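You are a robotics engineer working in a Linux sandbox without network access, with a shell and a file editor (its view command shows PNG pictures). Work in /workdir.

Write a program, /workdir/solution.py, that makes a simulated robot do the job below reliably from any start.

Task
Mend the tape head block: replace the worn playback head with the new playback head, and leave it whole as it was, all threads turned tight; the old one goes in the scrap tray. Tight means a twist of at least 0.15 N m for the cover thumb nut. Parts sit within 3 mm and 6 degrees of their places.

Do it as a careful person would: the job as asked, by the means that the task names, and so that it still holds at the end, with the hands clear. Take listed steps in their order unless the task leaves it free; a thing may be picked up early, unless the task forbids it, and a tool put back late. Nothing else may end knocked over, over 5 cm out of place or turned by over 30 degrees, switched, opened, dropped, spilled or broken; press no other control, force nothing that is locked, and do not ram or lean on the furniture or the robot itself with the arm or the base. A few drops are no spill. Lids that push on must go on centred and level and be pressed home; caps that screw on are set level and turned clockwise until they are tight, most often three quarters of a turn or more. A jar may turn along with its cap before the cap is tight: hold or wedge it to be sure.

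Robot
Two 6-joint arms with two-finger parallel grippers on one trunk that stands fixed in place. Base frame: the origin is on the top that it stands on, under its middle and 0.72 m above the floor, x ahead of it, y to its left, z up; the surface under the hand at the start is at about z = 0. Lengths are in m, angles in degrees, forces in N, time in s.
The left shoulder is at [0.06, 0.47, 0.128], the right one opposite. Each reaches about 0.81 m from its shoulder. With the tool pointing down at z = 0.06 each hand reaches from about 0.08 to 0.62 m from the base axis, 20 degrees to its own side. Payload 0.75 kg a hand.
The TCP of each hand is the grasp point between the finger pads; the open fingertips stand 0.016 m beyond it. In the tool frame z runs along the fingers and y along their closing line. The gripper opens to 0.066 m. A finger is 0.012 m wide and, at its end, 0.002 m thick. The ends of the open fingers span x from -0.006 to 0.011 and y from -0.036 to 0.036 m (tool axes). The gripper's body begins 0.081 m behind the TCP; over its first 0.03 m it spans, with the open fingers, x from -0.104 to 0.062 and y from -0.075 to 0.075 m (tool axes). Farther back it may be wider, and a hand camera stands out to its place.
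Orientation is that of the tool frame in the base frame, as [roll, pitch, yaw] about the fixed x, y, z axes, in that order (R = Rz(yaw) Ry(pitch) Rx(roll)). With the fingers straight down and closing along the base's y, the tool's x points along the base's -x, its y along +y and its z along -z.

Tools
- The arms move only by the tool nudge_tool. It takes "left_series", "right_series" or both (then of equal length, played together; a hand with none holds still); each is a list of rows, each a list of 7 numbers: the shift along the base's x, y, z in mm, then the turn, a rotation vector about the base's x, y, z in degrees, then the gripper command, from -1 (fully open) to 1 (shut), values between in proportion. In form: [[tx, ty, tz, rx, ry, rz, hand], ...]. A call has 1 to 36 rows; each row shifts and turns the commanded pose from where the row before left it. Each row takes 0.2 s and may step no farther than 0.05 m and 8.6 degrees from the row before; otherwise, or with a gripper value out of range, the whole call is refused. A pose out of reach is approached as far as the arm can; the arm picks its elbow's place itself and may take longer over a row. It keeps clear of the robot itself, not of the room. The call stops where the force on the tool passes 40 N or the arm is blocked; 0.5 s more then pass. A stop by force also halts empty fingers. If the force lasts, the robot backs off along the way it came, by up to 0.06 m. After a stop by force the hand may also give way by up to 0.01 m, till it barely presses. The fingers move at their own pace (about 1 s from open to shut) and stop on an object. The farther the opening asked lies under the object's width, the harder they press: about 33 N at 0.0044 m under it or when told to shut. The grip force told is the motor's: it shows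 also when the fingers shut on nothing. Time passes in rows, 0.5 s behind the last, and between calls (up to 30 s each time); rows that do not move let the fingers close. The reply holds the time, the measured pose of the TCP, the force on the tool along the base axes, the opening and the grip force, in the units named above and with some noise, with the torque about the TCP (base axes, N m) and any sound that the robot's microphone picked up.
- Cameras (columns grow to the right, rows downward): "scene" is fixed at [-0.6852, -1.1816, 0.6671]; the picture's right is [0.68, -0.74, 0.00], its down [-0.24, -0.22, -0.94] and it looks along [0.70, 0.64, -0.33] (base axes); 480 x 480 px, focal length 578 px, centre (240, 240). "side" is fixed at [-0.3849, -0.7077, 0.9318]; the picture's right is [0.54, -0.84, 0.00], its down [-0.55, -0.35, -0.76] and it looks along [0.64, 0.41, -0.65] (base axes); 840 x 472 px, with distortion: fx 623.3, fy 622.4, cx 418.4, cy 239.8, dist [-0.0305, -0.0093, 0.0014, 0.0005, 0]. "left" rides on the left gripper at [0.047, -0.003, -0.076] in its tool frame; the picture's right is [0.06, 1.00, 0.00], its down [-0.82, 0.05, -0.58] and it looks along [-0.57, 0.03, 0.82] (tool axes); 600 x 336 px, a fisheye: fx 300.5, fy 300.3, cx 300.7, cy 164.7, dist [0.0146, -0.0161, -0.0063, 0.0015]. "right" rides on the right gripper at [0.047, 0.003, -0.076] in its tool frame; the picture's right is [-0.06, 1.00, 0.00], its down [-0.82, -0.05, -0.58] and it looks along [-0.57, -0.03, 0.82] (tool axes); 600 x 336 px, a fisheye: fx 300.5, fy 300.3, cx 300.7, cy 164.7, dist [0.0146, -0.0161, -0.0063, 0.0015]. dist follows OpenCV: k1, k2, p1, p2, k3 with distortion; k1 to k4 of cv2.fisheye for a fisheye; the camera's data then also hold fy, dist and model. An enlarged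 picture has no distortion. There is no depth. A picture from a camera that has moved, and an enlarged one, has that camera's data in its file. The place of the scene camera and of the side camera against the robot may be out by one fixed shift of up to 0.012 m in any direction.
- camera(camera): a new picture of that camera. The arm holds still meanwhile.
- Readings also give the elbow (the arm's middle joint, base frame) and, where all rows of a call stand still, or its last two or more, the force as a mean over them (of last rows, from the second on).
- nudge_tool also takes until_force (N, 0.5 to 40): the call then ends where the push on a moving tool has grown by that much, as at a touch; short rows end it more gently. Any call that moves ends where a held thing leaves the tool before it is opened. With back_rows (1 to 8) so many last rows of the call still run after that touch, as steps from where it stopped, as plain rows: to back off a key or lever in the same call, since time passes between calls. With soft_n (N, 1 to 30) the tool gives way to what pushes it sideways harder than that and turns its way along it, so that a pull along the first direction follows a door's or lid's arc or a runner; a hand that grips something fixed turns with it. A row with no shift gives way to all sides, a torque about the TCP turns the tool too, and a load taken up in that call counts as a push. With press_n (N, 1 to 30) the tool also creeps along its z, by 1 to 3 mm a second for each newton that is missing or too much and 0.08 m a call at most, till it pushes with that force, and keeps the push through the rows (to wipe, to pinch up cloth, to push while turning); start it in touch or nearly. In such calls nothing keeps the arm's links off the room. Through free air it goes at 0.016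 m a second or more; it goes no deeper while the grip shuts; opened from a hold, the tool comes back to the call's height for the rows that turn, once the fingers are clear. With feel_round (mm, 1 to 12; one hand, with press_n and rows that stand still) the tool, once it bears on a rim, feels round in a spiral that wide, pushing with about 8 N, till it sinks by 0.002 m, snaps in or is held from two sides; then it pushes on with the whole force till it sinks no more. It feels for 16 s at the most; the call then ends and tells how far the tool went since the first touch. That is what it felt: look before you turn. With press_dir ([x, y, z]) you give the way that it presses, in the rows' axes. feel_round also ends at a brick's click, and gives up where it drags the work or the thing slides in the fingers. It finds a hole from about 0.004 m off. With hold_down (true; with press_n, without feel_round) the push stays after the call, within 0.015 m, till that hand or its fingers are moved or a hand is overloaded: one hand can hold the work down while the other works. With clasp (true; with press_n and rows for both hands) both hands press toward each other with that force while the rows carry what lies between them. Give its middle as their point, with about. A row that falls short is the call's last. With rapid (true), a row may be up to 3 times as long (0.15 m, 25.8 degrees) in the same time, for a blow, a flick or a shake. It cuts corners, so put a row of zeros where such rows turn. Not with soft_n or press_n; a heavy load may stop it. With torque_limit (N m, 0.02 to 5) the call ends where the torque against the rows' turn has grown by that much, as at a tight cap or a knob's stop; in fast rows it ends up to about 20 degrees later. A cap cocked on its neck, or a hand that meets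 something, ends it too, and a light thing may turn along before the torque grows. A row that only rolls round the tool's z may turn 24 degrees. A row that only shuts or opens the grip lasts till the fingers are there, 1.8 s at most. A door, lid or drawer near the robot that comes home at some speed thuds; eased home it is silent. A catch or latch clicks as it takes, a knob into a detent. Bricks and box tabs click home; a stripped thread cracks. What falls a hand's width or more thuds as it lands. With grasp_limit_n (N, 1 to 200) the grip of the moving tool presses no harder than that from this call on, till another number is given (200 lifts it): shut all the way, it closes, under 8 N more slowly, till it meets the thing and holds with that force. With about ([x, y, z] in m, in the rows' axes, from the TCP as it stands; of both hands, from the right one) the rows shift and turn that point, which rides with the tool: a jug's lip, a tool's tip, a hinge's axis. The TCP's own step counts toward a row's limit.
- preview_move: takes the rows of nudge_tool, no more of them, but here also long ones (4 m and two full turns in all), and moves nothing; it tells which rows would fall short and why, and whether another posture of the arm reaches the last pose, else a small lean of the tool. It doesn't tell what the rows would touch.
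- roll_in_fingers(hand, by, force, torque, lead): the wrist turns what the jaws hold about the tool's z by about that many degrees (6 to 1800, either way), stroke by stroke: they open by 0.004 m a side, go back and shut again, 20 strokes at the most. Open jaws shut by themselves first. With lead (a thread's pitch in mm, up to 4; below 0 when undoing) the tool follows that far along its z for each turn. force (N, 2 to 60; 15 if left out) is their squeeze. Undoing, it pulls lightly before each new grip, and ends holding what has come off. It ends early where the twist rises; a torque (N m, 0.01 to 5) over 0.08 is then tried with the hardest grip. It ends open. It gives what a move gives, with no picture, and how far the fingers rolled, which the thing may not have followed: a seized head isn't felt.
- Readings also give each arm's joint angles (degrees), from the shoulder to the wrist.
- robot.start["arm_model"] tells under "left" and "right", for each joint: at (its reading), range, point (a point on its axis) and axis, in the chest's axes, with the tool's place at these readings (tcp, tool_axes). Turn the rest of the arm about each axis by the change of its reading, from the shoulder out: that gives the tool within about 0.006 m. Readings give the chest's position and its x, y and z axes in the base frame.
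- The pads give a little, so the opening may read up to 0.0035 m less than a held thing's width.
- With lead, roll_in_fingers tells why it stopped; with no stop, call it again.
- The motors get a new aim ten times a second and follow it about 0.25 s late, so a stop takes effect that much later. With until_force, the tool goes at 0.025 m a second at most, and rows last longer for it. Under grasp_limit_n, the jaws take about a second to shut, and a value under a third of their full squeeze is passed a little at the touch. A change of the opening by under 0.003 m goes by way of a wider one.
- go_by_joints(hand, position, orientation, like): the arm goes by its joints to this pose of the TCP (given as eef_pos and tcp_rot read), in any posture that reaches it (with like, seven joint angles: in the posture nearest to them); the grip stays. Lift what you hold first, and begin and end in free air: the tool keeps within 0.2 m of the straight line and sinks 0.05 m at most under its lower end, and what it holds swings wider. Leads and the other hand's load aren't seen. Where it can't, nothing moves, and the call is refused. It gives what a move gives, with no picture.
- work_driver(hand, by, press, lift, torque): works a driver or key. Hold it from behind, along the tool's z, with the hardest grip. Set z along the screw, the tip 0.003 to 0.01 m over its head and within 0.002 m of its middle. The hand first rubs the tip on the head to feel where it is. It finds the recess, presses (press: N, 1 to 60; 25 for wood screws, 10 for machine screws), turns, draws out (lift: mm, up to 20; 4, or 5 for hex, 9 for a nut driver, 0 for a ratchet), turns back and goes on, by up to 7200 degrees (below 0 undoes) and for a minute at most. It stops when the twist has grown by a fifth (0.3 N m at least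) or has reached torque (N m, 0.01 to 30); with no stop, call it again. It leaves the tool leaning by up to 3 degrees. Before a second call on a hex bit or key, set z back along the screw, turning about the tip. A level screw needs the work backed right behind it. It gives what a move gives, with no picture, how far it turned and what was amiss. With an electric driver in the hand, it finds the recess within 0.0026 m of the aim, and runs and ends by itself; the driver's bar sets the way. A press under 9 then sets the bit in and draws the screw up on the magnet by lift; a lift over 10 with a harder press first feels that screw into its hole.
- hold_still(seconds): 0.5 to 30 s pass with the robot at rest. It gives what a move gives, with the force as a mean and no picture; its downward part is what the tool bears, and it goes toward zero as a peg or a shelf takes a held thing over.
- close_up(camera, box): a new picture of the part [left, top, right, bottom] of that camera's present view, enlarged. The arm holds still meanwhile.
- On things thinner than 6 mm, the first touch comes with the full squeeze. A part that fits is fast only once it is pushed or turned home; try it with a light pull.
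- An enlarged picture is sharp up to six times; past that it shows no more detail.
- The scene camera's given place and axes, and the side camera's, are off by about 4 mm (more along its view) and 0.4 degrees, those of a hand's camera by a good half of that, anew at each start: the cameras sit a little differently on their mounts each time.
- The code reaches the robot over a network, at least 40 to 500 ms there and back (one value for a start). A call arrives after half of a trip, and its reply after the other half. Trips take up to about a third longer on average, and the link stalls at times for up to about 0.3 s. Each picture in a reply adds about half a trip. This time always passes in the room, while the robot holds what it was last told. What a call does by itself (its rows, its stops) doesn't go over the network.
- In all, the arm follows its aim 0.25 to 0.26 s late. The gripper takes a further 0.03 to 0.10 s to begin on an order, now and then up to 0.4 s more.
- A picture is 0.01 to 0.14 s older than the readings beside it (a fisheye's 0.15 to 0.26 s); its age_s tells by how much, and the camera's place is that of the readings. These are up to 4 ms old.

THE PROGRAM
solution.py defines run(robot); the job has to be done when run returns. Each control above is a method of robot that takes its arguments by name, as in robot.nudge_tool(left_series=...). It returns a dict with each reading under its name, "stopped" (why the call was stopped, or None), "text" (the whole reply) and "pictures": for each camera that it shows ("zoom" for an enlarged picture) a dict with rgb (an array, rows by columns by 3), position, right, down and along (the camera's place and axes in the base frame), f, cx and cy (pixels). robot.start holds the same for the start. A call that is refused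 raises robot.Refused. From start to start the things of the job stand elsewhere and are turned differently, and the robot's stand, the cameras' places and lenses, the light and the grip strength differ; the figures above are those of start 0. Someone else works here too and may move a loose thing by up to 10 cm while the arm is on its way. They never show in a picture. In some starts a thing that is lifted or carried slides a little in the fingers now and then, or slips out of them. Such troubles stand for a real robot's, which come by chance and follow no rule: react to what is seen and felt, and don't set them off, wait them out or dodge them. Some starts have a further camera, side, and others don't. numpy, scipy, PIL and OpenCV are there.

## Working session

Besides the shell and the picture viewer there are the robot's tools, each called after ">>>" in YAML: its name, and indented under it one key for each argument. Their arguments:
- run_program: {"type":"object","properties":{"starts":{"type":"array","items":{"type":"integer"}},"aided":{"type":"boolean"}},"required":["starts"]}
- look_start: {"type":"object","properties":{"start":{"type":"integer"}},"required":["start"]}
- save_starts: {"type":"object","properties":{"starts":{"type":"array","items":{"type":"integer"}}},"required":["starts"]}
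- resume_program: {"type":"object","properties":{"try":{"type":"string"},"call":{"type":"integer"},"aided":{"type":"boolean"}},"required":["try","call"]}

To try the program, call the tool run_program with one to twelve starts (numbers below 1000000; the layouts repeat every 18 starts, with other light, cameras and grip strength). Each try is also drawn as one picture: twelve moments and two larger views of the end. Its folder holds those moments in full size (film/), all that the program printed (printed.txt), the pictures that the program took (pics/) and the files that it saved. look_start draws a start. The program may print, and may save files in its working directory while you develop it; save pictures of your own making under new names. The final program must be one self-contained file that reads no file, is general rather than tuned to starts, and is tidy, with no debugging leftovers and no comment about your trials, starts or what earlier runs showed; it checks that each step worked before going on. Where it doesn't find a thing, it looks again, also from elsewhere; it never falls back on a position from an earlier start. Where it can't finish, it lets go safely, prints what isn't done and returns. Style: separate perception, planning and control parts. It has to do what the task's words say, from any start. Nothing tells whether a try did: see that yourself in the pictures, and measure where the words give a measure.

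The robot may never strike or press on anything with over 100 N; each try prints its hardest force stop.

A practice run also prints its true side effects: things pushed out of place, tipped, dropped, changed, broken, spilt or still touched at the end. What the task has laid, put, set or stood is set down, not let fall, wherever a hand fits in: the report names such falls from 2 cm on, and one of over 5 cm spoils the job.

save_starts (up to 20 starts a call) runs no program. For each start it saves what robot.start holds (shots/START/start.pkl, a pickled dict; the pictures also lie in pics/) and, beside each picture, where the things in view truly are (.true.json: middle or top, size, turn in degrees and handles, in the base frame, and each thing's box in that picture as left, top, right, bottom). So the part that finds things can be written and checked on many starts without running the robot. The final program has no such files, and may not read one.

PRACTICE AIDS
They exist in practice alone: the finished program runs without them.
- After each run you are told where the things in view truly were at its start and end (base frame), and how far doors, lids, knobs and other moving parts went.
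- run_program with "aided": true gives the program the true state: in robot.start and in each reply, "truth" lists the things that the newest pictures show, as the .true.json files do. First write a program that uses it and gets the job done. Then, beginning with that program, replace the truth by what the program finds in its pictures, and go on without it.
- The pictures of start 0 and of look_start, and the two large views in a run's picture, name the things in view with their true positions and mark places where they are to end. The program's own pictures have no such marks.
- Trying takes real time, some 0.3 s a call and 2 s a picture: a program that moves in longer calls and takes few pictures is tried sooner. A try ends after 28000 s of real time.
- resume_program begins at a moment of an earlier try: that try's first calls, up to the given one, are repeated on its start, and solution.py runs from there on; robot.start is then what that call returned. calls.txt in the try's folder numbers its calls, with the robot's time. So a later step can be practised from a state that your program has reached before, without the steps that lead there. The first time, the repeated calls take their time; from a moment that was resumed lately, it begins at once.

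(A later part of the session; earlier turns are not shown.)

>>> run_program:
  starts: [270,271,272,273,275,276,278,280,281,282,284,286]
  aided: true

```text
start 270: the program ran to its end; ended at 1471 s after 628 calls; force stops 0; side effects: none; picture: runs/041_start270/film.png
truly, at the start (base frame, m): head block plate middle [0.138, -0.105, 0.037], turned -97.0 degrees; tape guide middle [0.107, -0.021, 0.032], turned -97.0 degrees; tape guide middle [0.088, -0.18, 0.032], turned -97.0 degrees; hum shield middle [0.133, -0.153, 0.037], turned -97.0 degrees; head cover middle [0.138, -0.105, 0.067], turned -97.0 degrees; erase head middle [0.144, -0.057, 0.035], turned -97.0 degrees; record head middle [0.138, -0.105, 0.035], turned -97.0 degrees; playback head middle [0.318, -0.068, 0.016], turned 35.0 degrees; cover thumb nut middle [0.149, -0.018, 0.069], turned -97.0 degrees; cover thumb nut middle [0.128, -0.192, 0.069], turned -97.0 degrees; scrap top [0.287, 0.104, 0.004], turned -101.0 degrees; spare head board middle [0.243, -0.31, 0.009], turned -89.0 degrees; tall diffuser block middle [0.416, 0.536, -0.123], turned -86.0 degrees; short diffuser block middle [0.34, 0.536, -0.148], turned -92.0 degrees; first block board middle [0.34, 0.46, -0.18], turned -90.0 degrees; low diffuser block middle [0.264, 0.536, -0.161], turned -91.0 degrees
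truly, at the end (base frame, m): head block plate middle [0.138, -0.105, 0.037], turned -97.0 degrees; tape guide middle [0.107, -0.021, 0.032], turned -97.0 degrees; tape guide middle [0.088, -0.18, 0.032], turned -97.0 degrees; hum shield middle [0.133, -0.152, 0.037], turned -97.0 degrees; head cover middle [0.139, -0.105, 0.067], turned -97.0 degrees; erase head middle [0.144, -0.057, 0.035], turned -97.0 degrees; record head middle [0.138, -0.105, 0.035], turned -97.0 degrees; playback head middle [0.133, -0.153, 0.035], turned -97.0 degrees; cover thumb nut middle [0.148, -0.018, 0.069], turned -34.0 degrees; cover thumb nut middle [0.128, -0.192, 0.069], turned -35.0 degrees; worn playback head middle [0.286, 0.102, 0.02], turned -40.0 degrees; scrap top [0.287, 0.104, 0.004], turned -101.0 degrees; spare head board middle [0.243, -0.31, 0.009], turned -90.0 degrees; head block leaflet middle [0.62, -0.521, 0.133], turned -89.0 degrees
#228 Could not put the worn head in the scrap tray yet: TEST DROP worn head row 3 of 8 at [291.8  15.6  44.2] yaw-20 up1.00.
#281 Could not fit the new head yet: TEST DROP new head row 11 of 20 at [ 190.6 -108.5   66.3] yaw-51 up1.00.
#306 Could not fit the new head yet: stopped in row 27 (left hand): the held thing left the tool; the commanded pose is now the measured one.
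#417 Could not fit the hum shield yet: TEST DROP hum shield row 4 of 10 at [ 246.4 -193.8   56.3] yaw-94 up1.00.
#565 The first nut is tight: 0.28 N m.
#627 The second nut is tight: 0.29 N m.
#627 The head block is mended.

start 271: the program ran to its end; ended at 3015 s after 976 calls; force stops 1, the hardest at 40 N; side effects: none; picture: runs/041_start271/film.png
truly, at the start (base frame, m): head block plate middle [0.346, 0.04, 0.037], turned 72.0 degrees; tape guide middle [0.36, -0.049, 0.032], turned 72.0 degrees; tape guide middle [0.41, 0.103, 0.032], turned 72.0 degrees; hum shield middle [0.361, 0.085, 0.037], turned 72.0 degrees; head cover middle [0.346, 0.04, 0.067], turned 72.0 degrees; erase head middle [0.331, -0.006, 0.035], turned 72.0 degrees; record head middle [0.346, 0.04, 0.035], turned 72.0 degrees; playback head middle [0.455, 0.161, 0.016], turned 143.0 degrees; cover thumb nut middle [0.318, -0.044, 0.069], turned 72.0 degrees; cover thumb nut middle [0.374, 0.123, 0.069], turned 72.0 degrees; scrap top [0.128, 0.177, 0.004], turned 31.0 degrees; spare head board middle [0.396, 0.325, 0.009], turned 36.0 degrees; scrap tray middle [0.128, 0.177, 0.011], turned 31.0 degrees
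truly, at the end (base frame, m): head block plate middle [0.338, 0.054, 0.037], turned 79.0 degrees; tape guide middle [0.364, -0.032, 0.032], turned 79.0 degrees; tape guide middle [0.394, 0.125, 0.032], turned 32.0 degrees; hum shield middle [0.279, 0.3, 0.02], turned 62.0 degrees; head cover middle [0.559, 0.347, 0.009], turned 119.0 degrees; erase head middle [0.33, 0.007, 0.035], turned 79.0 degrees; record head middle [0.338, 0.054, 0.035], turned 79.0 degrees; playback head middle [0.367, 0.127, 0.028], turned 67.0 degrees; cover thumb nut middle [0.273, 0.242, 0.008], turned 56.0 degrees; cover thumb nut middle [0.336, 0.169, 0.011], turned 169.0 degrees; worn playback head middle [0.13, 0.175, 0.02], turned 1.0 degrees; scrap top [0.128, 0.177, 0.004], turned 31.0 degrees; spare head board middle [0.396, 0.325, 0.009], turned 36.0 degrees; scrap tray middle [0.128, 0.177, 0.011], turned 31.0 degrees
#89 Could not take off the first nut yet: TEST DROP first nut row 1 of 6 at [ 333.4 -110.1   75.3] yaw64 up1.00.
#192 Could not take off the second nut yet: TEST DROP second nut row 2 of 6 at [290.8 184.2  59.7] yaw63 up1.00.
#232 Could not take off the hum shield yet: TEST DROP hum shield row 9 of 12 at [235.2 346.5  50.4] yaw61 up1.00.
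#285 Could not fit the new head yet: TEST DROP new head row 13 of 14 at [354.1  87.4  40.2] yaw72 up1.00.
#433 Could not fit the new head yet: the new head was not found.
#561 Could not fit the new head yet: the new head was not found.
#683 Could not fit the new head yet: the new head was not found.
#821 Could not fit the new head yet: the new head was not found.
#940 Could not fit the new head yet: the new head is not where it was.
#964 Could not fit the new head yet: stopped in row 3 (left hand): the force on the tool passed its limit at 40 N (the readings are from after the stop); the commanded pose is now the measured one.
#975 Could not fit the new head yet: the left arm fell short by 0.013 m and 2 degrees.
#975 Not done: fit the new head; fit the hum shield; fit the cover; tighten the first nut; tighten the second nut.

start 272: the program ran to its end; ended at 1565 s after 678 calls; force stops 0; side effects: none; picture: runs/041_start272/film.png
truly, at the start (base frame, m): head block plate middle [0.186, -0.109, 0.037], turned -74.0 degrees; tape guide middle [0.124, -0.044, 0.032], turned -74.0 degrees; tape guide middle [0.169, -0.198, 0.032], turned -74.0 degrees; hum shield middle [0.199, -0.156, 0.037], turned -74.0 degrees; head cover middle [0.186, -0.109, 0.067], turned -74.0 degrees; erase head middle [0.172, -0.063, 0.035], turned -74.0 degrees; record head middle [0.186, -0.109, 0.035], turned -74.0 degrees; playback head middle [0.099, -0.257, 0.016], turned -84.0 degrees; cover thumb nut middle [0.161, -0.025, 0.069], turned -74.0 degrees; cover thumb nut middle [0.21, -0.194, 0.069], turned -74.0 degrees; worn playback head middle [0.199, -0.156, 0.035], turned -74.0 degrees; scrap top [0.204, 0.129, 0.004], turned -76.0 degrees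; head block leaflet middle [0.455, -0.522, 0.133], turned -110.0 degrees; spare head board middle [0.197, -0.322, 0.009], turned -83.0 degrees
truly, at the end (base frame, m): head block plate middle [0.185, -0.11, 0.037], turned -74.0 degrees; tape guide middle [0.124, -0.044, 0.032], turned -74.0 degrees; tape guide middle [0.168, -0.198, 0.032], turned -74.0 degrees; hum shield middle [0.198, -0.155, 0.037], turned -74.0 degrees; head cover middle [0.184, -0.109, 0.067], turned -74.0 degrees; erase head middle [0.172, -0.064, 0.035], turned -74.0 degrees; record head middle [0.185, -0.11, 0.035], turned -74.0 degrees; playback head middle [0.199, -0.156, 0.035], turned -74.0 degrees; cover thumb nut middle [0.161, -0.025, 0.069], turned 18.0 degrees; cover thumb nut middle [0.21, -0.194, 0.069], turned 11.0 degrees; worn playback head middle [0.201, 0.13, 0.02], turned -15.0 degrees; scrap top [0.204, 0.129, 0.004], turned -76.0 degrees; head block leaflet middle [0.455, -0.522, 0.133], turned -110.0 degrees; spare head board middle [0.197, -0.322, 0.009], turned -83.0 degrees
#98 Could not take off the first nut yet: TEST DROP first nut row 2 of 8 at [259.3 -80.   68.6] yaw-82 up1.00.
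#217 Could not take off the hum shield yet: TEST DROP hum shield row 6 of 7 at [372.4 -80.4  32. ] yaw-30 up1.00.
#263 Could not put the worn head in the scrap tray yet: TEST DROP worn head row 8 of 9 at [300.5 -44.7  34.6] yaw-30 up1.00.
#424 Could not fit the cover yet: TEST DROP cover row 1 of 10 at [ 384.3 -123.1   51.6] yaw-109 up1.00.
#482 Could not tighten the first nut yet: TEST DROP first nut row 6 of 8 at [156.9 -27.3  88. ] yaw-14 up1.00.
#591 The first nut is tight: 0.29 N m.
#677 The second nut is tight: 0.26 N m.
#677 The head block is mended.

start 273: the program ran to its end; ended at 1293 s after 585 calls; force stops 0; side effects: none; picture: runs/041_start273/film.png
truly, at the start (base frame, m): head block plate middle [0.281, -0.115, 0.037], turned -98.0 degrees; tape guide middle [0.252, -0.03, 0.032], turned -98.0 degrees; tape guide middle [0.229, -0.189, 0.032], turned -98.0 degrees; hum shield middle [0.274, -0.163, 0.037], turned -98.0 degrees; head cover middle [0.281, -0.115, 0.067], turned -98.0 degrees; erase head middle [0.288, -0.068, 0.035], turned -98.0 degrees; record head middle [0.281, -0.115, 0.035], turned -98.0 degrees; playback head middle [0.318, -0.365, 0.011], turned 42.0 degrees; cover thumb nut middle [0.294, -0.028, 0.069], turned -98.0 degrees; cover thumb nut middle [0.268, -0.203, 0.069], turned -98.0 degrees; worn playback head middle [0.274, -0.163, 0.035], turned -98.0 degrees; scrap top [0.256, 0.117, 0.004], turned -80.0 degrees; scrap tray middle [0.256, 0.117, 0.011], turned -80.0 degrees; spare head board middle [0.328, -0.297, 0.009], turned -99.0 degrees; head block leaflet middle [0.562, -0.413, 0.133], turned -93.0 degrees
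truly, at the end (base frame, m): head block plate middle [0.281, -0.115, 0.037], turned -98.0 degrees; tape guide middle [0.252, -0.03, 0.032], turned -98.0 degrees; tape guide middle [0.229, -0.189, 0.032], turned -98.0 degrees; hum shield middle [0.275, -0.163, 0.037], turned -98.0 degrees; head cover middle [0.282, -0.115, 0.067], turned -98.0 degrees; erase head middle [0.288, -0.068, 0.035], turned -98.0 degrees; record head middle [0.281, -0.115, 0.035], turned -98.0 degrees; playback head middle [0.274, -0.163, 0.035], turned -98.0 degrees; cover thumb nut middle [0.294, -0.028, 0.069], turned -17.0 degrees; cover thumb nut middle [0.269, -0.203, 0.069], turned -26.0 degrees; worn playback head middle [0.255, 0.116, 0.02], turned 9.0 degrees; scrap top [0.256, 0.117, 0.004], turned -80.0 degrees; spare head board middle [0.328, -0.297, 0.009], turned -99.0 degrees; head block leaflet middle [0.562, -0.413, 0.133], turned -93.0 degrees
#225 Could not put the worn head in the scrap tray yet: TEST DROP worn head row 14 of 15 at [156.   -7.9  36.9] yaw-0 up1.00.
#503 The first nut is tight: 0.26 N m.
#584 The second nut is tight: 0.26 N m.
#584 The head block is mended.

start 275: the program ran to its end; ended at 1670 s after 728 calls; force stops 0; side effects: none; picture: runs/041_start275/film.png
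truly, at the start (base frame, m): head block plate middle [0.202, -0.034, 0.037], turned -46.0 degrees; tape guide middle [0.117, -0.005, 0.032], turned -46.0 degrees; tape guide middle [0.228, -0.12, 0.032], turned -46.0 degrees; hum shield middle [0.235, -0.068, 0.037], turned -46.0 degrees; head cover middle [0.202, -0.034, 0.067], turned -46.0 degrees; erase head middle [0.168, 0.001, 0.035], turned -46.0 degrees; record head middle [0.202, -0.034, 0.035], turned -46.0 degrees; playback head middle [0.38, -0.121, 0.016], turned -77.0 degrees; cover thumb nut middle [0.141, 0.03, 0.069], turned -46.0 degrees; cover thumb nut middle [0.263, -0.097, 0.069], turned -46.0 degrees; worn playback head middle [0.235, -0.068, 0.035], turned -46.0 degrees; scrap top [0.256, 0.179, 0.004], turned -105.0 degrees; scrap tray middle [0.256, 0.179, 0.011], turned -105.0 degrees; spare head board middle [0.343, -0.279, 0.009], turned -64.0 degrees
truly, at the end (base frame, m): head block plate middle [0.202, -0.034, 0.037], turned -46.0 degrees; tape guide middle [0.117, -0.004, 0.032], turned -46.0 degrees; tape guide middle [0.228, -0.119, 0.032], turned 28.0 degrees; hum shield middle [0.235, -0.068, 0.037], turned -46.0 degrees; head cover middle [0.203, -0.034, 0.067], turned 134.0 degrees; erase head middle [0.169, 0.001, 0.035], turned -46.0 degrees; record head middle [0.202, -0.034, 0.035], turned -46.0 degrees; playback head middle [0.235, -0.068, 0.035], turned -46.0 degrees; cover thumb nut middle [0.141, 0.03, 0.069], turned -19.0 degrees; cover thumb nut middle [0.263, -0.097, 0.069], turned -52.0 degrees; worn playback head middle [0.256, 0.179, 0.02], turned -135.0 degrees; scrap top [0.256, 0.179, 0.004], turned -105.0 degrees; head block leaflet middle [0.541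, -0.497, 0.133], turned -91.0 degrees; spare head board middle [0.343, -0.279, 0.009], turned -64.0 degrees; scrap tray middle [0.256, 0.179, 0.011], turned -105.0 degrees
truly, parts that move: brown carton front bottom flap turns from 90 (shut) to 0 (open) degrees: 0 at the start, 0 to 0 on the way, 0 at the end; brown carton back bottom flap turns from 90 (shut) to 0 (open) degrees: 0 at the start, 0 to 0 on the way, 0 at the end
#240 Could not fit the new head yet: TEST DROP new head row 5 of 10 at [264.8 -68.7  87.5] yaw-50 up1.00.
#354 Could not fit the cover yet: TEST DROP cover row 18 of 23 at [257.6 -75.1  88.6] yaw-67 up1.00.
#538 The first nut is tight: 0.30 N m.
#552 Could not tighten the second nut yet: TEST DROP second nut row 2 of 6 at [ 259.7 -150.2   78.2] yaw-60 up1.00.
#727 The second nut is tight: 0.33 N m.
#727 The head block is mended.

start 276: the program ran to its end; ended at 1964 s after 789 calls; force stops 0; side effects: none; picture: runs/041_start276/film.png
truly, at the start (base frame, m): head block plate middle [0.169, -0.035, 0.037], turned -123.0 degrees; tape guide middle [0.178, 0.055, 0.032], turned -123.0 degrees; tape guide middle [0.091, -0.08, 0.032], turned -123.0 degrees; hum shield middle [0.143, -0.075, 0.037], turned -123.0 degrees; head cover middle [0.169, -0.035, 0.067], turned -123.0 degrees; erase head middle [0.195, 0.005, 0.035], turned -123.0 degrees; record head middle [0.169, -0.035, 0.035], turned -123.0 degrees; playback head middle [0.306, -0.018, 0.016], turned -18.0 degrees; cover thumb nut middle [0.217, 0.039, 0.069], turned -123.0 degrees; cover thumb nut middle [0.121, -0.109, 0.069], turned -123.0 degrees; worn playback head middle [0.143, -0.075, 0.035], turned -123.0 degrees; scrap top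 [0.215, 0.17, 0.004], turned -94.0 degrees; scrap tray middle [0.215, 0.17, 0.011], turned -94.0 degrees; spare head board middle [0.275, -0.266, 0.009], turned -84.0 degrees; head block leaflet middle [0.512, -0.402, 0.133], turned -105.0 degrees
truly, at the end (base frame, m): head block plate middle [0.148, -0.086, 0.037], turned -112.0 degrees; tape guide middle [0.141, 0.004, 0.032], turned -113.0 degrees; tape guide middle [0.08, -0.145, 0.032], turned -108.0 degrees; hum shield middle [0.13, -0.131, 0.037], turned -112.0 degrees; head cover middle [0.148, -0.085, 0.067], turned -112.0 degrees; erase head middle [0.166, -0.042, 0.035], turned -112.0 degrees; record head middle [0.146, -0.087, 0.038], turned -112.0 degrees; playback head middle [0.13, -0.131, 0.035], turned -112.0 degrees; cover thumb nut middle [0.182, -0.005, 0.069], turned -23.0 degrees; cover thumb nut middle [0.115, -0.168, 0.069], turned -41.0 degrees; worn playback head middle [0.215, 0.171, 0.02], turned -154.0 degrees; scrap top [0.215, 0.17, 0.004], turned -94.0 degrees; head block leaflet middle [0.512, -0.402, 0.133], turned -105.0 degrees; spare head board middle [0.275, -0.266, 0.009], turned -84.0 degrees; scrap tray middle [0.215, 0.17, 0.011], turned -94.0 degrees
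#202 Could not take off the hum shield yet: TEST DROP hum shield row 8 of 11 at [ 158.6 -284.8   51.1] yaw-63 up1.00.
#280 Could not fit the new head yet: TEST DROP new head row 16 of 17 at [144.6 -77.9  40.3] yaw-124 up1.00.
#328 Could not fit the new head yet: the right arm fell short by 0.018 m and 3 degrees.
#416 Could not fit the new head yet: the head block is not where it was.
#488 Could not fit the hum shield yet: TEST DROP hum shield row 1 of 10 at [ 157.2 -241.7   52.8] yaw-77 up1.00.
#540 Could not fit the cover yet: the cover is not where it was.
#563 Could not fit the cover yet: TEST DROP cover row 12 of 16 at [215.4 -66.3  92.2] yaw-102 up1.00.
#686 The first nut is tight: 0.27 N m.
#702 Could not tighten the second nut yet: TEST DROP second nut row 0 of 5 at [ 122.  -222.1   62.4] yaw-120 up1.00.
#788 The second nut is tight: 0.28 N m.
#788 The head block is mended.

start 278: the program ran to its end; ended at 1857 s after 779 calls; force stops 0; side effects: none; picture: runs/041_start278/film.png
truly, at the start (base frame, m): head block plate middle [0.152, -0.078, 0.037], turned -89.0 degrees; tape guide middle [0.11, 0.001, 0.032], turned -89.0 degrees; tape guide middle [0.113, -0.159, 0.032], turned -89.0 degrees; hum shield middle [0.153, -0.126, 0.037], turned -89.0 degrees; head cover middle [0.152, -0.078, 0.067], turned -89.0 degrees; erase head middle [0.151, -0.03, 0.035], turned -89.0 degrees; record head middle [0.152, -0.078, 0.035], turned -89.0 degrees; playback head middle [0.277, -0.108, 0.016], turned -128.0 degrees; cover thumb nut middle [0.151, 0.01, 0.069], turned -89.0 degrees; cover thumb nut middle [0.154, -0.166, 0.069], turned -89.0 degrees; worn playback head middle [0.153, -0.126, 0.035], turned -89.0 degrees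; scrap top [0.207, 0.132, 0.004], turned -104.0 degrees; spare head board middle [0.169, -0.298, 0.009], turned -118.0 degrees; head block leaflet middle [0.485, -0.406, 0.133], turned -104.0 degrees
truly, at the end (base frame, m): head block plate middle [0.152, -0.078, 0.037], turned -89.0 degrees; tape guide middle [0.11, 0.001, 0.032], turned -89.0 degrees; tape guide middle [0.113, -0.159, 0.032], turned -89.0 degrees; hum shield middle [0.154, -0.126, 0.037], turned -89.0 degrees; head cover middle [0.152, -0.078, 0.067], turned 91.0 degrees; erase head middle [0.151, -0.03, 0.035], turned -89.0 degrees; record head middle [0.152, -0.078, 0.035], turned -89.0 degrees; playback head middle [0.153, -0.126, 0.035], turned -89.0 degrees; cover thumb nut middle [0.151, 0.01, 0.069], turned -31.0 degrees; cover thumb nut middle [0.154, -0.166, 0.069], turned -94.0 degrees; worn playback head middle [0.208, 0.131, 0.02], turned 166.0 degrees; scrap top [0.207, 0.132, 0.004], turned -104.0 degrees; head block leaflet middle [0.485, -0.406, 0.133], turned -104.0 degrees; spare head board middle [0.169, -0.298, 0.009], turned -118.0 degrees
#172 Could not take off the cover yet: TEST DROP cover row 2 of 10 at [256.1 -59.7  85.5] yaw-65 up1.00.
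#256 Could not put the worn head in the scrap tray yet: TEST DROP worn head row 3 of 6 at [232.8 106.5  41.4] yaw-17 up1.00.
#325 Could not fit the new head yet: the new head is not where it was.
#397 Could not fit the new head yet: TEST DROP new head row 6 of 18 at [233.7 -71.4  36.1] yaw-155 up1.00.
#457 Could not fit the hum shield yet: TEST DROP hum shield row 5 of 12 at [ 224.6 -205.    57. ] yaw-72 up1.00.
#610 The first nut is tight: 0.29 N m.
#627 Could not tighten the second nut yet: TEST DROP second nut row 4 of 7 at [ 185.5 -179.2   88.1] yaw-77 up1.00.
#778 The second nut is tight: 0.28 N m.
#778 The head block is mended.

start 280: the program ran to its end; ended at 1773 s after 783 calls; force stops 0; side effects: none; picture: runs/041_start280/film.png
truly, at the start (base frame, m): head block plate middle [0.132, 0.027, 0.037], turned -95.0 degrees; tape guide middle [0.098, 0.11, 0.032], turned -95.0 degrees; tape guide middle [0.085, -0.05, 0.032], turned -95.0 degrees; hum shield middle [0.128, -0.021, 0.037], turned -95.0 degrees; head cover middle [0.132, 0.027, 0.067], turned -95.0 degrees; erase head middle [0.136, 0.074, 0.035], turned -95.0 degrees; record head middle [0.132, 0.027, 0.035], turned -95.0 degrees; playback head middle [0.349, 0.122, 0.016], turned -166.0 degrees; cover thumb nut middle [0.14, 0.114, 0.069], turned -95.0 degrees; cover thumb nut middle [0.125, -0.061, 0.069], turned -95.0 degrees; worn playback head middle [0.128, -0.021, 0.035], turned -95.0 degrees; scrap top [0.275, 0.22, 0.004], turned -90.0 degrees; spare head board middle [0.315, -0.202, 0.009], turned -71.0 degrees; scrap tray middle [0.275, 0.22, 0.011], turned -90.0 degrees; head block leaflet middle [0.548, -0.417, 0.133], turned -78.0 degrees
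truly, at the end (base frame, m): head block plate middle [0.132, 0.027, 0.037], turned -95.0 degrees; tape guide middle [0.098, 0.11, 0.032], turned -95.0 degrees; tape guide middle [0.085, -0.05, 0.032], turned -95.0 degrees; hum shield middle [0.128, -0.021, 0.037], turned 85.0 degrees; head cover middle [0.132, 0.027, 0.067], turned -95.0 degrees; erase head middle [0.136, 0.074, 0.035], turned -95.0 degrees; record head middle [0.132, 0.027, 0.035], turned -95.0 degrees; playback head middle [0.128, -0.021, 0.035], turned -95.0 degrees; cover thumb nut middle [0.14, 0.114, 0.069], turned 156.0 degrees; cover thumb nut middle [0.125, -0.061, 0.069], turned -86.0 degrees; worn playback head middle [0.276, 0.219, 0.02], turned -150.0 degrees; scrap top [0.275, 0.22, 0.004], turned -90.0 degrees; head block leaflet middle [0.548, -0.417, 0.133], turned -78.0 degrees; scrap tray middle [0.275, 0.22, 0.011], turned -90.0 degrees; spare head board middle [0.315, -0.202, 0.009], turned -71.0 degrees
#159 Could not take off the second nut yet: TEST DROP second nut row 5 of 7 at [ 119.2 -225.7   32. ] yaw-60 up1.00.
#228 Could not take off the cover yet: TEST DROP cover row 5 of 11 at [ 165.4 -193.    88.5] yaw-67 up1.00.
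#254 Could not take off the cover yet: the cover met something above the table.
#277 Could not take off the hum shield yet: TEST DROP hum shield row 0 of 12 at [117.5 -30.8  85.6] yaw-90 up1.00.
#383 Could not fit the hum shield yet: TEST DROP hum shield row 1 of 12 at [  61.2 -165.1   49.2] yaw-46 up1.00.
#445 Could not fit the cover yet: TEST DROP cover row 3 of 16 at [ 302.6 -261.9   56.9] yaw-54 up1.00.
#490 Could not tighten the first nut yet: the first nut is not where it was.
#518 Could not tighten the first nut yet: TEST DROP first nut row 5 of 7 at [134.4 115.1  88.4] yaw-124 up1.00.
#669 The first nut is tight: 0.30 N m.
#693 Could not tighten the second nut yet: TEST DROP second nut row 1 of 8 at [ 188.3 -189.7   59.1] yaw-26 up1.00.
#782 The second nut is tight: 0.27 N m.
#782 The head block is mended.

start 281: the program ran to its end; ended at 1711 s after 691 calls; force stops 0; side effects: none; picture: runs/041_start281/film.png
truly, at the start (base frame, m): head block plate middle [0.197, -0.034, 0.037], turned -99.0 degrees; tape guide middle [0.168, 0.051, 0.032], turned -99.0 degrees; tape guide middle [0.144, -0.107, 0.032], turned -99.0 degrees; hum shield middle [0.19, -0.082, 0.037], turned -99.0 degrees; head cover middle [0.197, -0.034, 0.067], turned -99.0 degrees; erase head middle [0.204, 0.013, 0.035], turned -99.0 degrees; record head middle [0.197, -0.034, 0.035], turned -99.0 degrees; playback head middle [0.09, -0.249, 0.011], turned -4.0 degrees; cover thumb nut middle [0.21, 0.053, 0.069], turned -99.0 degrees; cover thumb nut middle [0.184, -0.121, 0.069], turned -99.0 degrees; worn playback head middle [0.19, -0.082, 0.035], turned -99.0 degrees; scrap top [0.13, 0.179, 0.004], turned -73.0 degrees; head block leaflet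 middle [0.431, -0.36, 0.133], turned -85.0 degrees; spare head board middle [0.164, -0.234, 0.009], turned -60.0 degrees; scrap tray middle [0.13, 0.179, 0.011], turned -73.0 degrees
truly, at the end (base frame, m): head block plate middle [0.197, -0.034, 0.037], turned -99.0 degrees; tape guide middle [0.168, 0.051, 0.032], turned -99.0 degrees; tape guide middle [0.145, -0.107, 0.032], turned -99.0 degrees; hum shield middle [0.19, -0.081, 0.037], turned -99.0 degrees; head cover middle [0.198, -0.034, 0.067], turned -99.0 degrees; erase head middle [0.204, 0.014, 0.035], turned -99.0 degrees; record head middle [0.197, -0.034, 0.035], turned -99.0 degrees; playback head middle [0.19, -0.081, 0.035], turned -99.0 degrees; cover thumb nut middle [0.21, 0.053, 0.069], turned -20.0 degrees; cover thumb nut middle [0.184, -0.121, 0.069], turned -76.0 degrees; worn playback head middle [0.132, 0.18, 0.02], turned 16.0 degrees; scrap top [0.131, 0.179, 0.004], turned -73.0 degrees; head block leaflet middle [0.431, -0.36, 0.133], turned -85.0 degrees; spare head board middle [0.164, -0.234, 0.009], turned -60.0 degrees; scrap tray middle [0.131, 0.179, 0.011], turned -73.0 degrees
#166 Could not take off the cover yet: TEST DROP cover row 6 of 10 at [379.   93.1  48.7] yaw-92 up1.00.
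#207 Could not take off the hum shield yet: TEST DROP hum shield row 1 of 18 at [210.2 -62.2  65.3] yaw-79 up1.00.
#299 Could not fit the new head yet: a pose was out of reach.
#313 Could not fit the new head yet: TEST DROP new head row 0 of 13 at [ 104.1 -222.8   45.4] yaw180 up-0.01.
#484 Could not fit the cover yet: TEST DROP cover row 2 of 10 at [346.3  60.   54. ] yaw-94 up1.00.
#614 The first nut is tight: 0.33 N m.
#690 The second nut is tight: 0.32 N m.
#690 The head block is mended.

start 282: the program ran to its end; ended at 3037 s after 1171 calls; force stops 0; side effects: none; picture: runs/041_start282/film.png
truly, at the start (base frame, m): head block plate middle [0.217, -0.097, 0.037], turned -138.0 degrees; tape guide middle [0.248, -0.012, 0.032], turned -138.0 degrees; tape guide middle [0.13, -0.12, 0.032], turned -138.0 degrees; hum shield middle [0.181, -0.129, 0.037], turned -138.0 degrees; head cover middle [0.217, -0.097, 0.067], turned -138.0 degrees; erase head middle [0.252, -0.064, 0.035], turned -138.0 degrees; record head middle [0.217, -0.097, 0.035], turned -138.0 degrees; playback head middle [0.351, -0.269, 0.016], turned -101.0 degrees; cover thumb nut middle [0.282, -0.037, 0.069], turned -138.0 degrees; cover thumb nut middle [0.152, -0.156, 0.069], turned -138.0 degrees; worn playback head middle [0.181, -0.129, 0.035], turned -138.0 degrees; scrap top [0.217, 0.114, 0.004], turned -102.0 degrees; scrap tray middle [0.217, 0.114, 0.011], turned -102.0 degrees; spare head board middle [0.209, -0.286, 0.009], turned -73.0 degrees; head block leaflet middle [0.56, -0.548, 0.133], turned -88.0 degrees
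truly, at the end (base frame, m): head block plate middle [0.213, -0.1, 0.037], turned -138.0 degrees; tape guide middle [0.246, -0.016, 0.032], turned -139.0 degrees; tape guide middle [0.126, -0.123, 0.032], turned -138.0 degrees; hum shield middle [0.177, -0.131, 0.037], turned -138.0 degrees; head cover middle [0.214, -0.099, 0.067], turned -138.0 degrees; erase head middle [0.249, -0.068, 0.035], turned -138.0 degrees; record head middle [0.213, -0.1, 0.035], turned -138.0 degrees; playback head middle [0.177, -0.132, 0.035], turned -138.0 degrees; cover thumb nut middle [0.407, -0.073, 0.008], turned -45.0 degrees; cover thumb nut middle [0.055, -0.26, 0.008], turned -134.0 degrees; worn playback head middle [0.215, 0.111, 0.02], turned -130.0 degrees; scrap top [0.217, 0.114, 0.004], turned -102.0 degrees; spare head board middle [0.209, -0.286, 0.009], turned -73.0 degrees; head block leaflet middle [0.56, -0.548, 0.133], turned -88.0 degrees
#147 Could not take off the second nut yet: TEST DROP second nut row 4 of 5 at [  84.8 -224.2   36.9] yaw-120 up1.00.
#203 Could not take off the cover yet: TEST DROP cover row 3 of 10 at [ 356.8 -121.6   68. ] yaw-128 up1.00.
#276 Could not put the worn head in the scrap tray yet: TEST DROP worn head row 1 of 15 at [182.8 -93.8  65.3] yaw-126 up1.00.
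#339 Could not fit the new head yet: TEST DROP new head row 7 of 8 at [ 172.8 -130.3   40.1] yaw-138 up1.00.
#484 Could not fit the new head yet: the new head was not found.
#606 Could not fit the new head yet: the new head was not found.
#729 Could not fit the new head yet: the new head was not found.
#857 Could not fit the new head yet: the new head was not found.
#1009 Could not fit the hum shield yet: TEST DROP hum shield row 2 of 9 at [  84.  -189.5   79.7] yaw-165 up1.00.
#1079 Could not fit the cover yet: TEST DROP cover row 10 of 24 at [ 361.3 -121.    82.9] yaw133 up1.00.
#1148 Could not tighten the first nut yet: TEST DROP first nut row 3 of 7 at [329.6 -68.8  85. ] yaw-151 up1.00.
#1158 Could not tighten the first nut yet: no arm can take the first nut to its place.
#1160 Could not tighten the first nut yet: no arm can take the first nut to its place.
#1162 Could not tighten the first nut yet: no arm can take the first nut to its place.
#1164 Could not tighten the first nut yet: no arm can take the first nut to its place.
#1166 Could not tighten the first nut yet: no arm can take the first nut to its place.
#1168 Could not tighten the first nut yet: no arm can take the first nut to its place.
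#1170 Could not tighten the first nut yet: no arm can take the first nut to its place.
#1170 Not done: tighten the first nut; tighten the second nut.

start 284: the program ran to its end; ended at 1400 s after 555 calls; force stops 0; side effects: none; picture: runs/041_start284/film.png
truly, at the start (base frame, m): head block plate middle [0.118, -0.163, 0.037], turned -86.0 degrees; tape guide middle [0.071, -0.087, 0.032], turned -86.0 degrees; tape guide middle [0.083, -0.246, 0.032], turned -86.0 degrees; hum shield middle [0.122, -0.211, 0.037], turned -86.0 degrees; head cover middle [0.118, -0.163, 0.067], turned -86.0 degrees; erase head middle [0.115, -0.116, 0.035], turned -86.0 degrees; record head middle [0.118, -0.163, 0.035], turned -86.0 degrees; playback head middle [0.311, -0.268, 0.016], turned 69.0 degrees; cover thumb nut middle [0.112, -0.076, 0.069], turned -86.0 degrees; cover thumb nut middle [0.125, -0.251, 0.069], turned -86.0 degrees; scrap top [0.293, 0.001, 0.004], turned 97.0 degrees; spare head board middle [0.231, -0.36, 0.009], turned -112.0 degrees; head block leaflet middle [0.499, -0.578, 0.133], turned -88.0 degrees; scrap tray middle [0.293, 0.001, 0.011], turned 97.0 degrees
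truly, at the end (base frame, m): head block plate middle [0.118, -0.164, 0.037], turned -86.0 degrees; tape guide middle [0.072, -0.087, 0.032], turned -86.0 degrees; tape guide middle [0.083, -0.247, 0.032], turned -86.0 degrees; hum shield middle [0.121, -0.212, 0.037], turned -86.0 degrees; head cover middle [0.118, -0.163, 0.067], turned -86.0 degrees; erase head middle [0.115, -0.116, 0.035], turned -86.0 degrees; record head middle [0.118, -0.164, 0.035], turned -86.0 degrees; playback head middle [0.122, -0.212, 0.035], turned -86.0 degrees; cover thumb nut middle [0.112, -0.076, 0.069], turned -98.0 degrees; cover thumb nut middle [0.124, -0.252, 0.069], turned -6.0 degrees; worn playback head middle [0.292, 0.003, 0.02], turned -23.0 degrees; scrap top [0.293, 0.002, 0.004], turned 97.0 degrees; spare head board middle [0.231, -0.36, 0.009], turned -112.0 degrees; head block leaflet middle [0.499, -0.578, 0.133], turned -88.0 degrees
#165 Could not take off the cover yet: TEST DROP cover row 10 of 12 at [ 478.5 -224.9   35. ] yaw-150 up1.00.
#231 Could not fit the new head yet: TEST DROP new head row 15 of 29 at [ 201.2 -217.3   35.9] yaw-172 up1.00.
#322 Could not fit the cover yet: TEST DROP cover row 17 of 18 at [ 116.7 -160.3   87.8] yaw-86 up1.00.
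#373 Could not tighten the first nut yet: TEST DROP first nut row 3 of 10 at [275.7 -66.3  60.8] yaw-71 up1.00.
#455 The first nut is tight: 0.26 N m.
#469 Could not tighten the second nut yet: TEST DROP second nut row 6 of 17 at [ 237.3 -373.4   58.8] yaw-130 up1.00.
#554 The second nut is tight: 0.27 N m.
#554 The head block is mended.

start 286: the program ran to its end; ended at 1947 s after 785 calls; force stops 0; side effects: none; picture: runs/041_start286/film.png
truly, at the start (base frame, m): head block plate middle [0.256, 0.013, 0.037], turned -85.0 degrees; tape guide middle [0.208, 0.089, 0.032], turned -85.0 degrees; tape guide middle [0.222, -0.07, 0.032], turned -85.0 degrees; hum shield middle [0.26, -0.035, 0.037], turned -85.0 degrees; head cover middle [0.256, 0.013, 0.067], turned -85.0 degrees; erase head middle [0.252, 0.061, 0.035], turned -85.0 degrees; record head middle [0.256, 0.013, 0.035], turned -85.0 degrees; playback head middle [0.343, -0.196, 0.011], turned 96.0 degrees; cover thumb nut middle [0.248, 0.1, 0.069], turned -85.0 degrees; cover thumb nut middle [0.263, -0.075, 0.069], turned -85.0 degrees; worn playback head middle [0.26, -0.035, 0.035], turned -85.0 degrees; scrap top [0.307, 0.207, 0.004], turned -85.0 degrees; scrap tray middle [0.307, 0.207, 0.011], turned -85.0 degrees; spare head board middle [0.268, -0.183, 0.009], turned -86.0 degrees; head block leaflet middle [0.605, -0.402, 0.133], turned -86.0 degrees
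truly, at the end (base frame, m): head block plate middle [0.255, 0.013, 0.037], turned -85.0 degrees; tape guide middle [0.208, 0.089, 0.032], turned -85.0 degrees; tape guide middle [0.222, -0.07, 0.032], turned -85.0 degrees; hum shield middle [0.26, -0.034, 0.037], turned -85.0 degrees; head cover middle [0.256, 0.013, 0.067], turned 95.0 degrees; erase head middle [0.251, 0.061, 0.035], turned -85.0 degrees; record head middle [0.255, 0.013, 0.035], turned -85.0 degrees; playback head middle [0.259, -0.035, 0.035], turned -85.0 degrees; cover thumb nut middle [0.248, 0.101, 0.069], turned -27.0 degrees; cover thumb nut middle [0.263, -0.075, 0.069], turned 157.0 degrees; worn playback head middle [0.307, 0.207, 0.02], turned 96.0 degrees; scrap top [0.307, 0.207, 0.004], turned -85.0 degrees; scrap tray middle [0.307, 0.207, 0.011], turned -85.0 degrees; head block leaflet middle [0.605, -0.402, 0.133], turned -86.0 degrees; spare head board middle [0.268, -0.183, 0.009], turned -86.0 degrees
truly, parts that move: brown carton back bottom flap turns from 90 (shut) to 0 (open) degrees: 0 at the start, 0 to 0 on the way, 0 at the end
#148 Could not take off the second nut yet: TEST DROP second nut row 6 of 7 at [ 154.4 -224.3   32.8] yaw-90 up1.00.
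#199 Could not take off the cover yet: TEST DROP cover row 7 of 10 at [467.8 188.   44.2] yaw-90 up1.00.
#243 Could not take off the hum shield yet: TEST DROP hum shield row 4 of 14 at [198.8 -92.4  76.7] yaw-53 up1.00.
#316 Could not put the worn head in the scrap tray yet: TEST DROP worn head row 2 of 10 at [297.1  34.   65.1] yaw-105 up1.00.
#513 Could not fit the hum shield yet: TEST DROP hum shield row 5 of 15 at [ 158.7 -108.9   60.6] yaw-133 up1.00.
#572 Could not fit the cover yet: TEST DROP cover row 15 of 25 at [342.9  61.6  85.7] yaw-27 up1.00.
#687 The first nut is tight: 0.27 N m.
#784 The second nut is tight: 0.28 N m.
#784 The head block is mended.
```

```bash
cd /workdir; ls; wc -l dev/new/*.py; ls runs | tail -20
```

```text
dev
events.txt
pics
runs
shots
solution.py
start0
    23 dev/new/00_head.py
    80 dev/new/01_geom.py
   127 dev/new/02_shape.py
   105 dev/new/03_models.py
    79 dev/new/04_view.py
   201 dev/new/05_fit.py
    72 dev/new/06_kin.py
   154 dev/new/07_world.py
   155 dev/new/08_things.py
   111 dev/new/09_terrain.py
   340 dev/new/10_plan.py
   218 dev/new/11_arm.py
   102 dev/new/12_hands.py
   290 dev/new/13_eyes.py
   360 dev/new/14_job.py
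  2417 total
039_start252
039_start255
039_start259
039_start264
040_start254
040_start256
040_start267
040_start277
041_start270
041_start271
041_start272
041_start273
041_start275
041_start276
041_start278
041_start280
041_start281
041_start282
041_start284
041_start286
```

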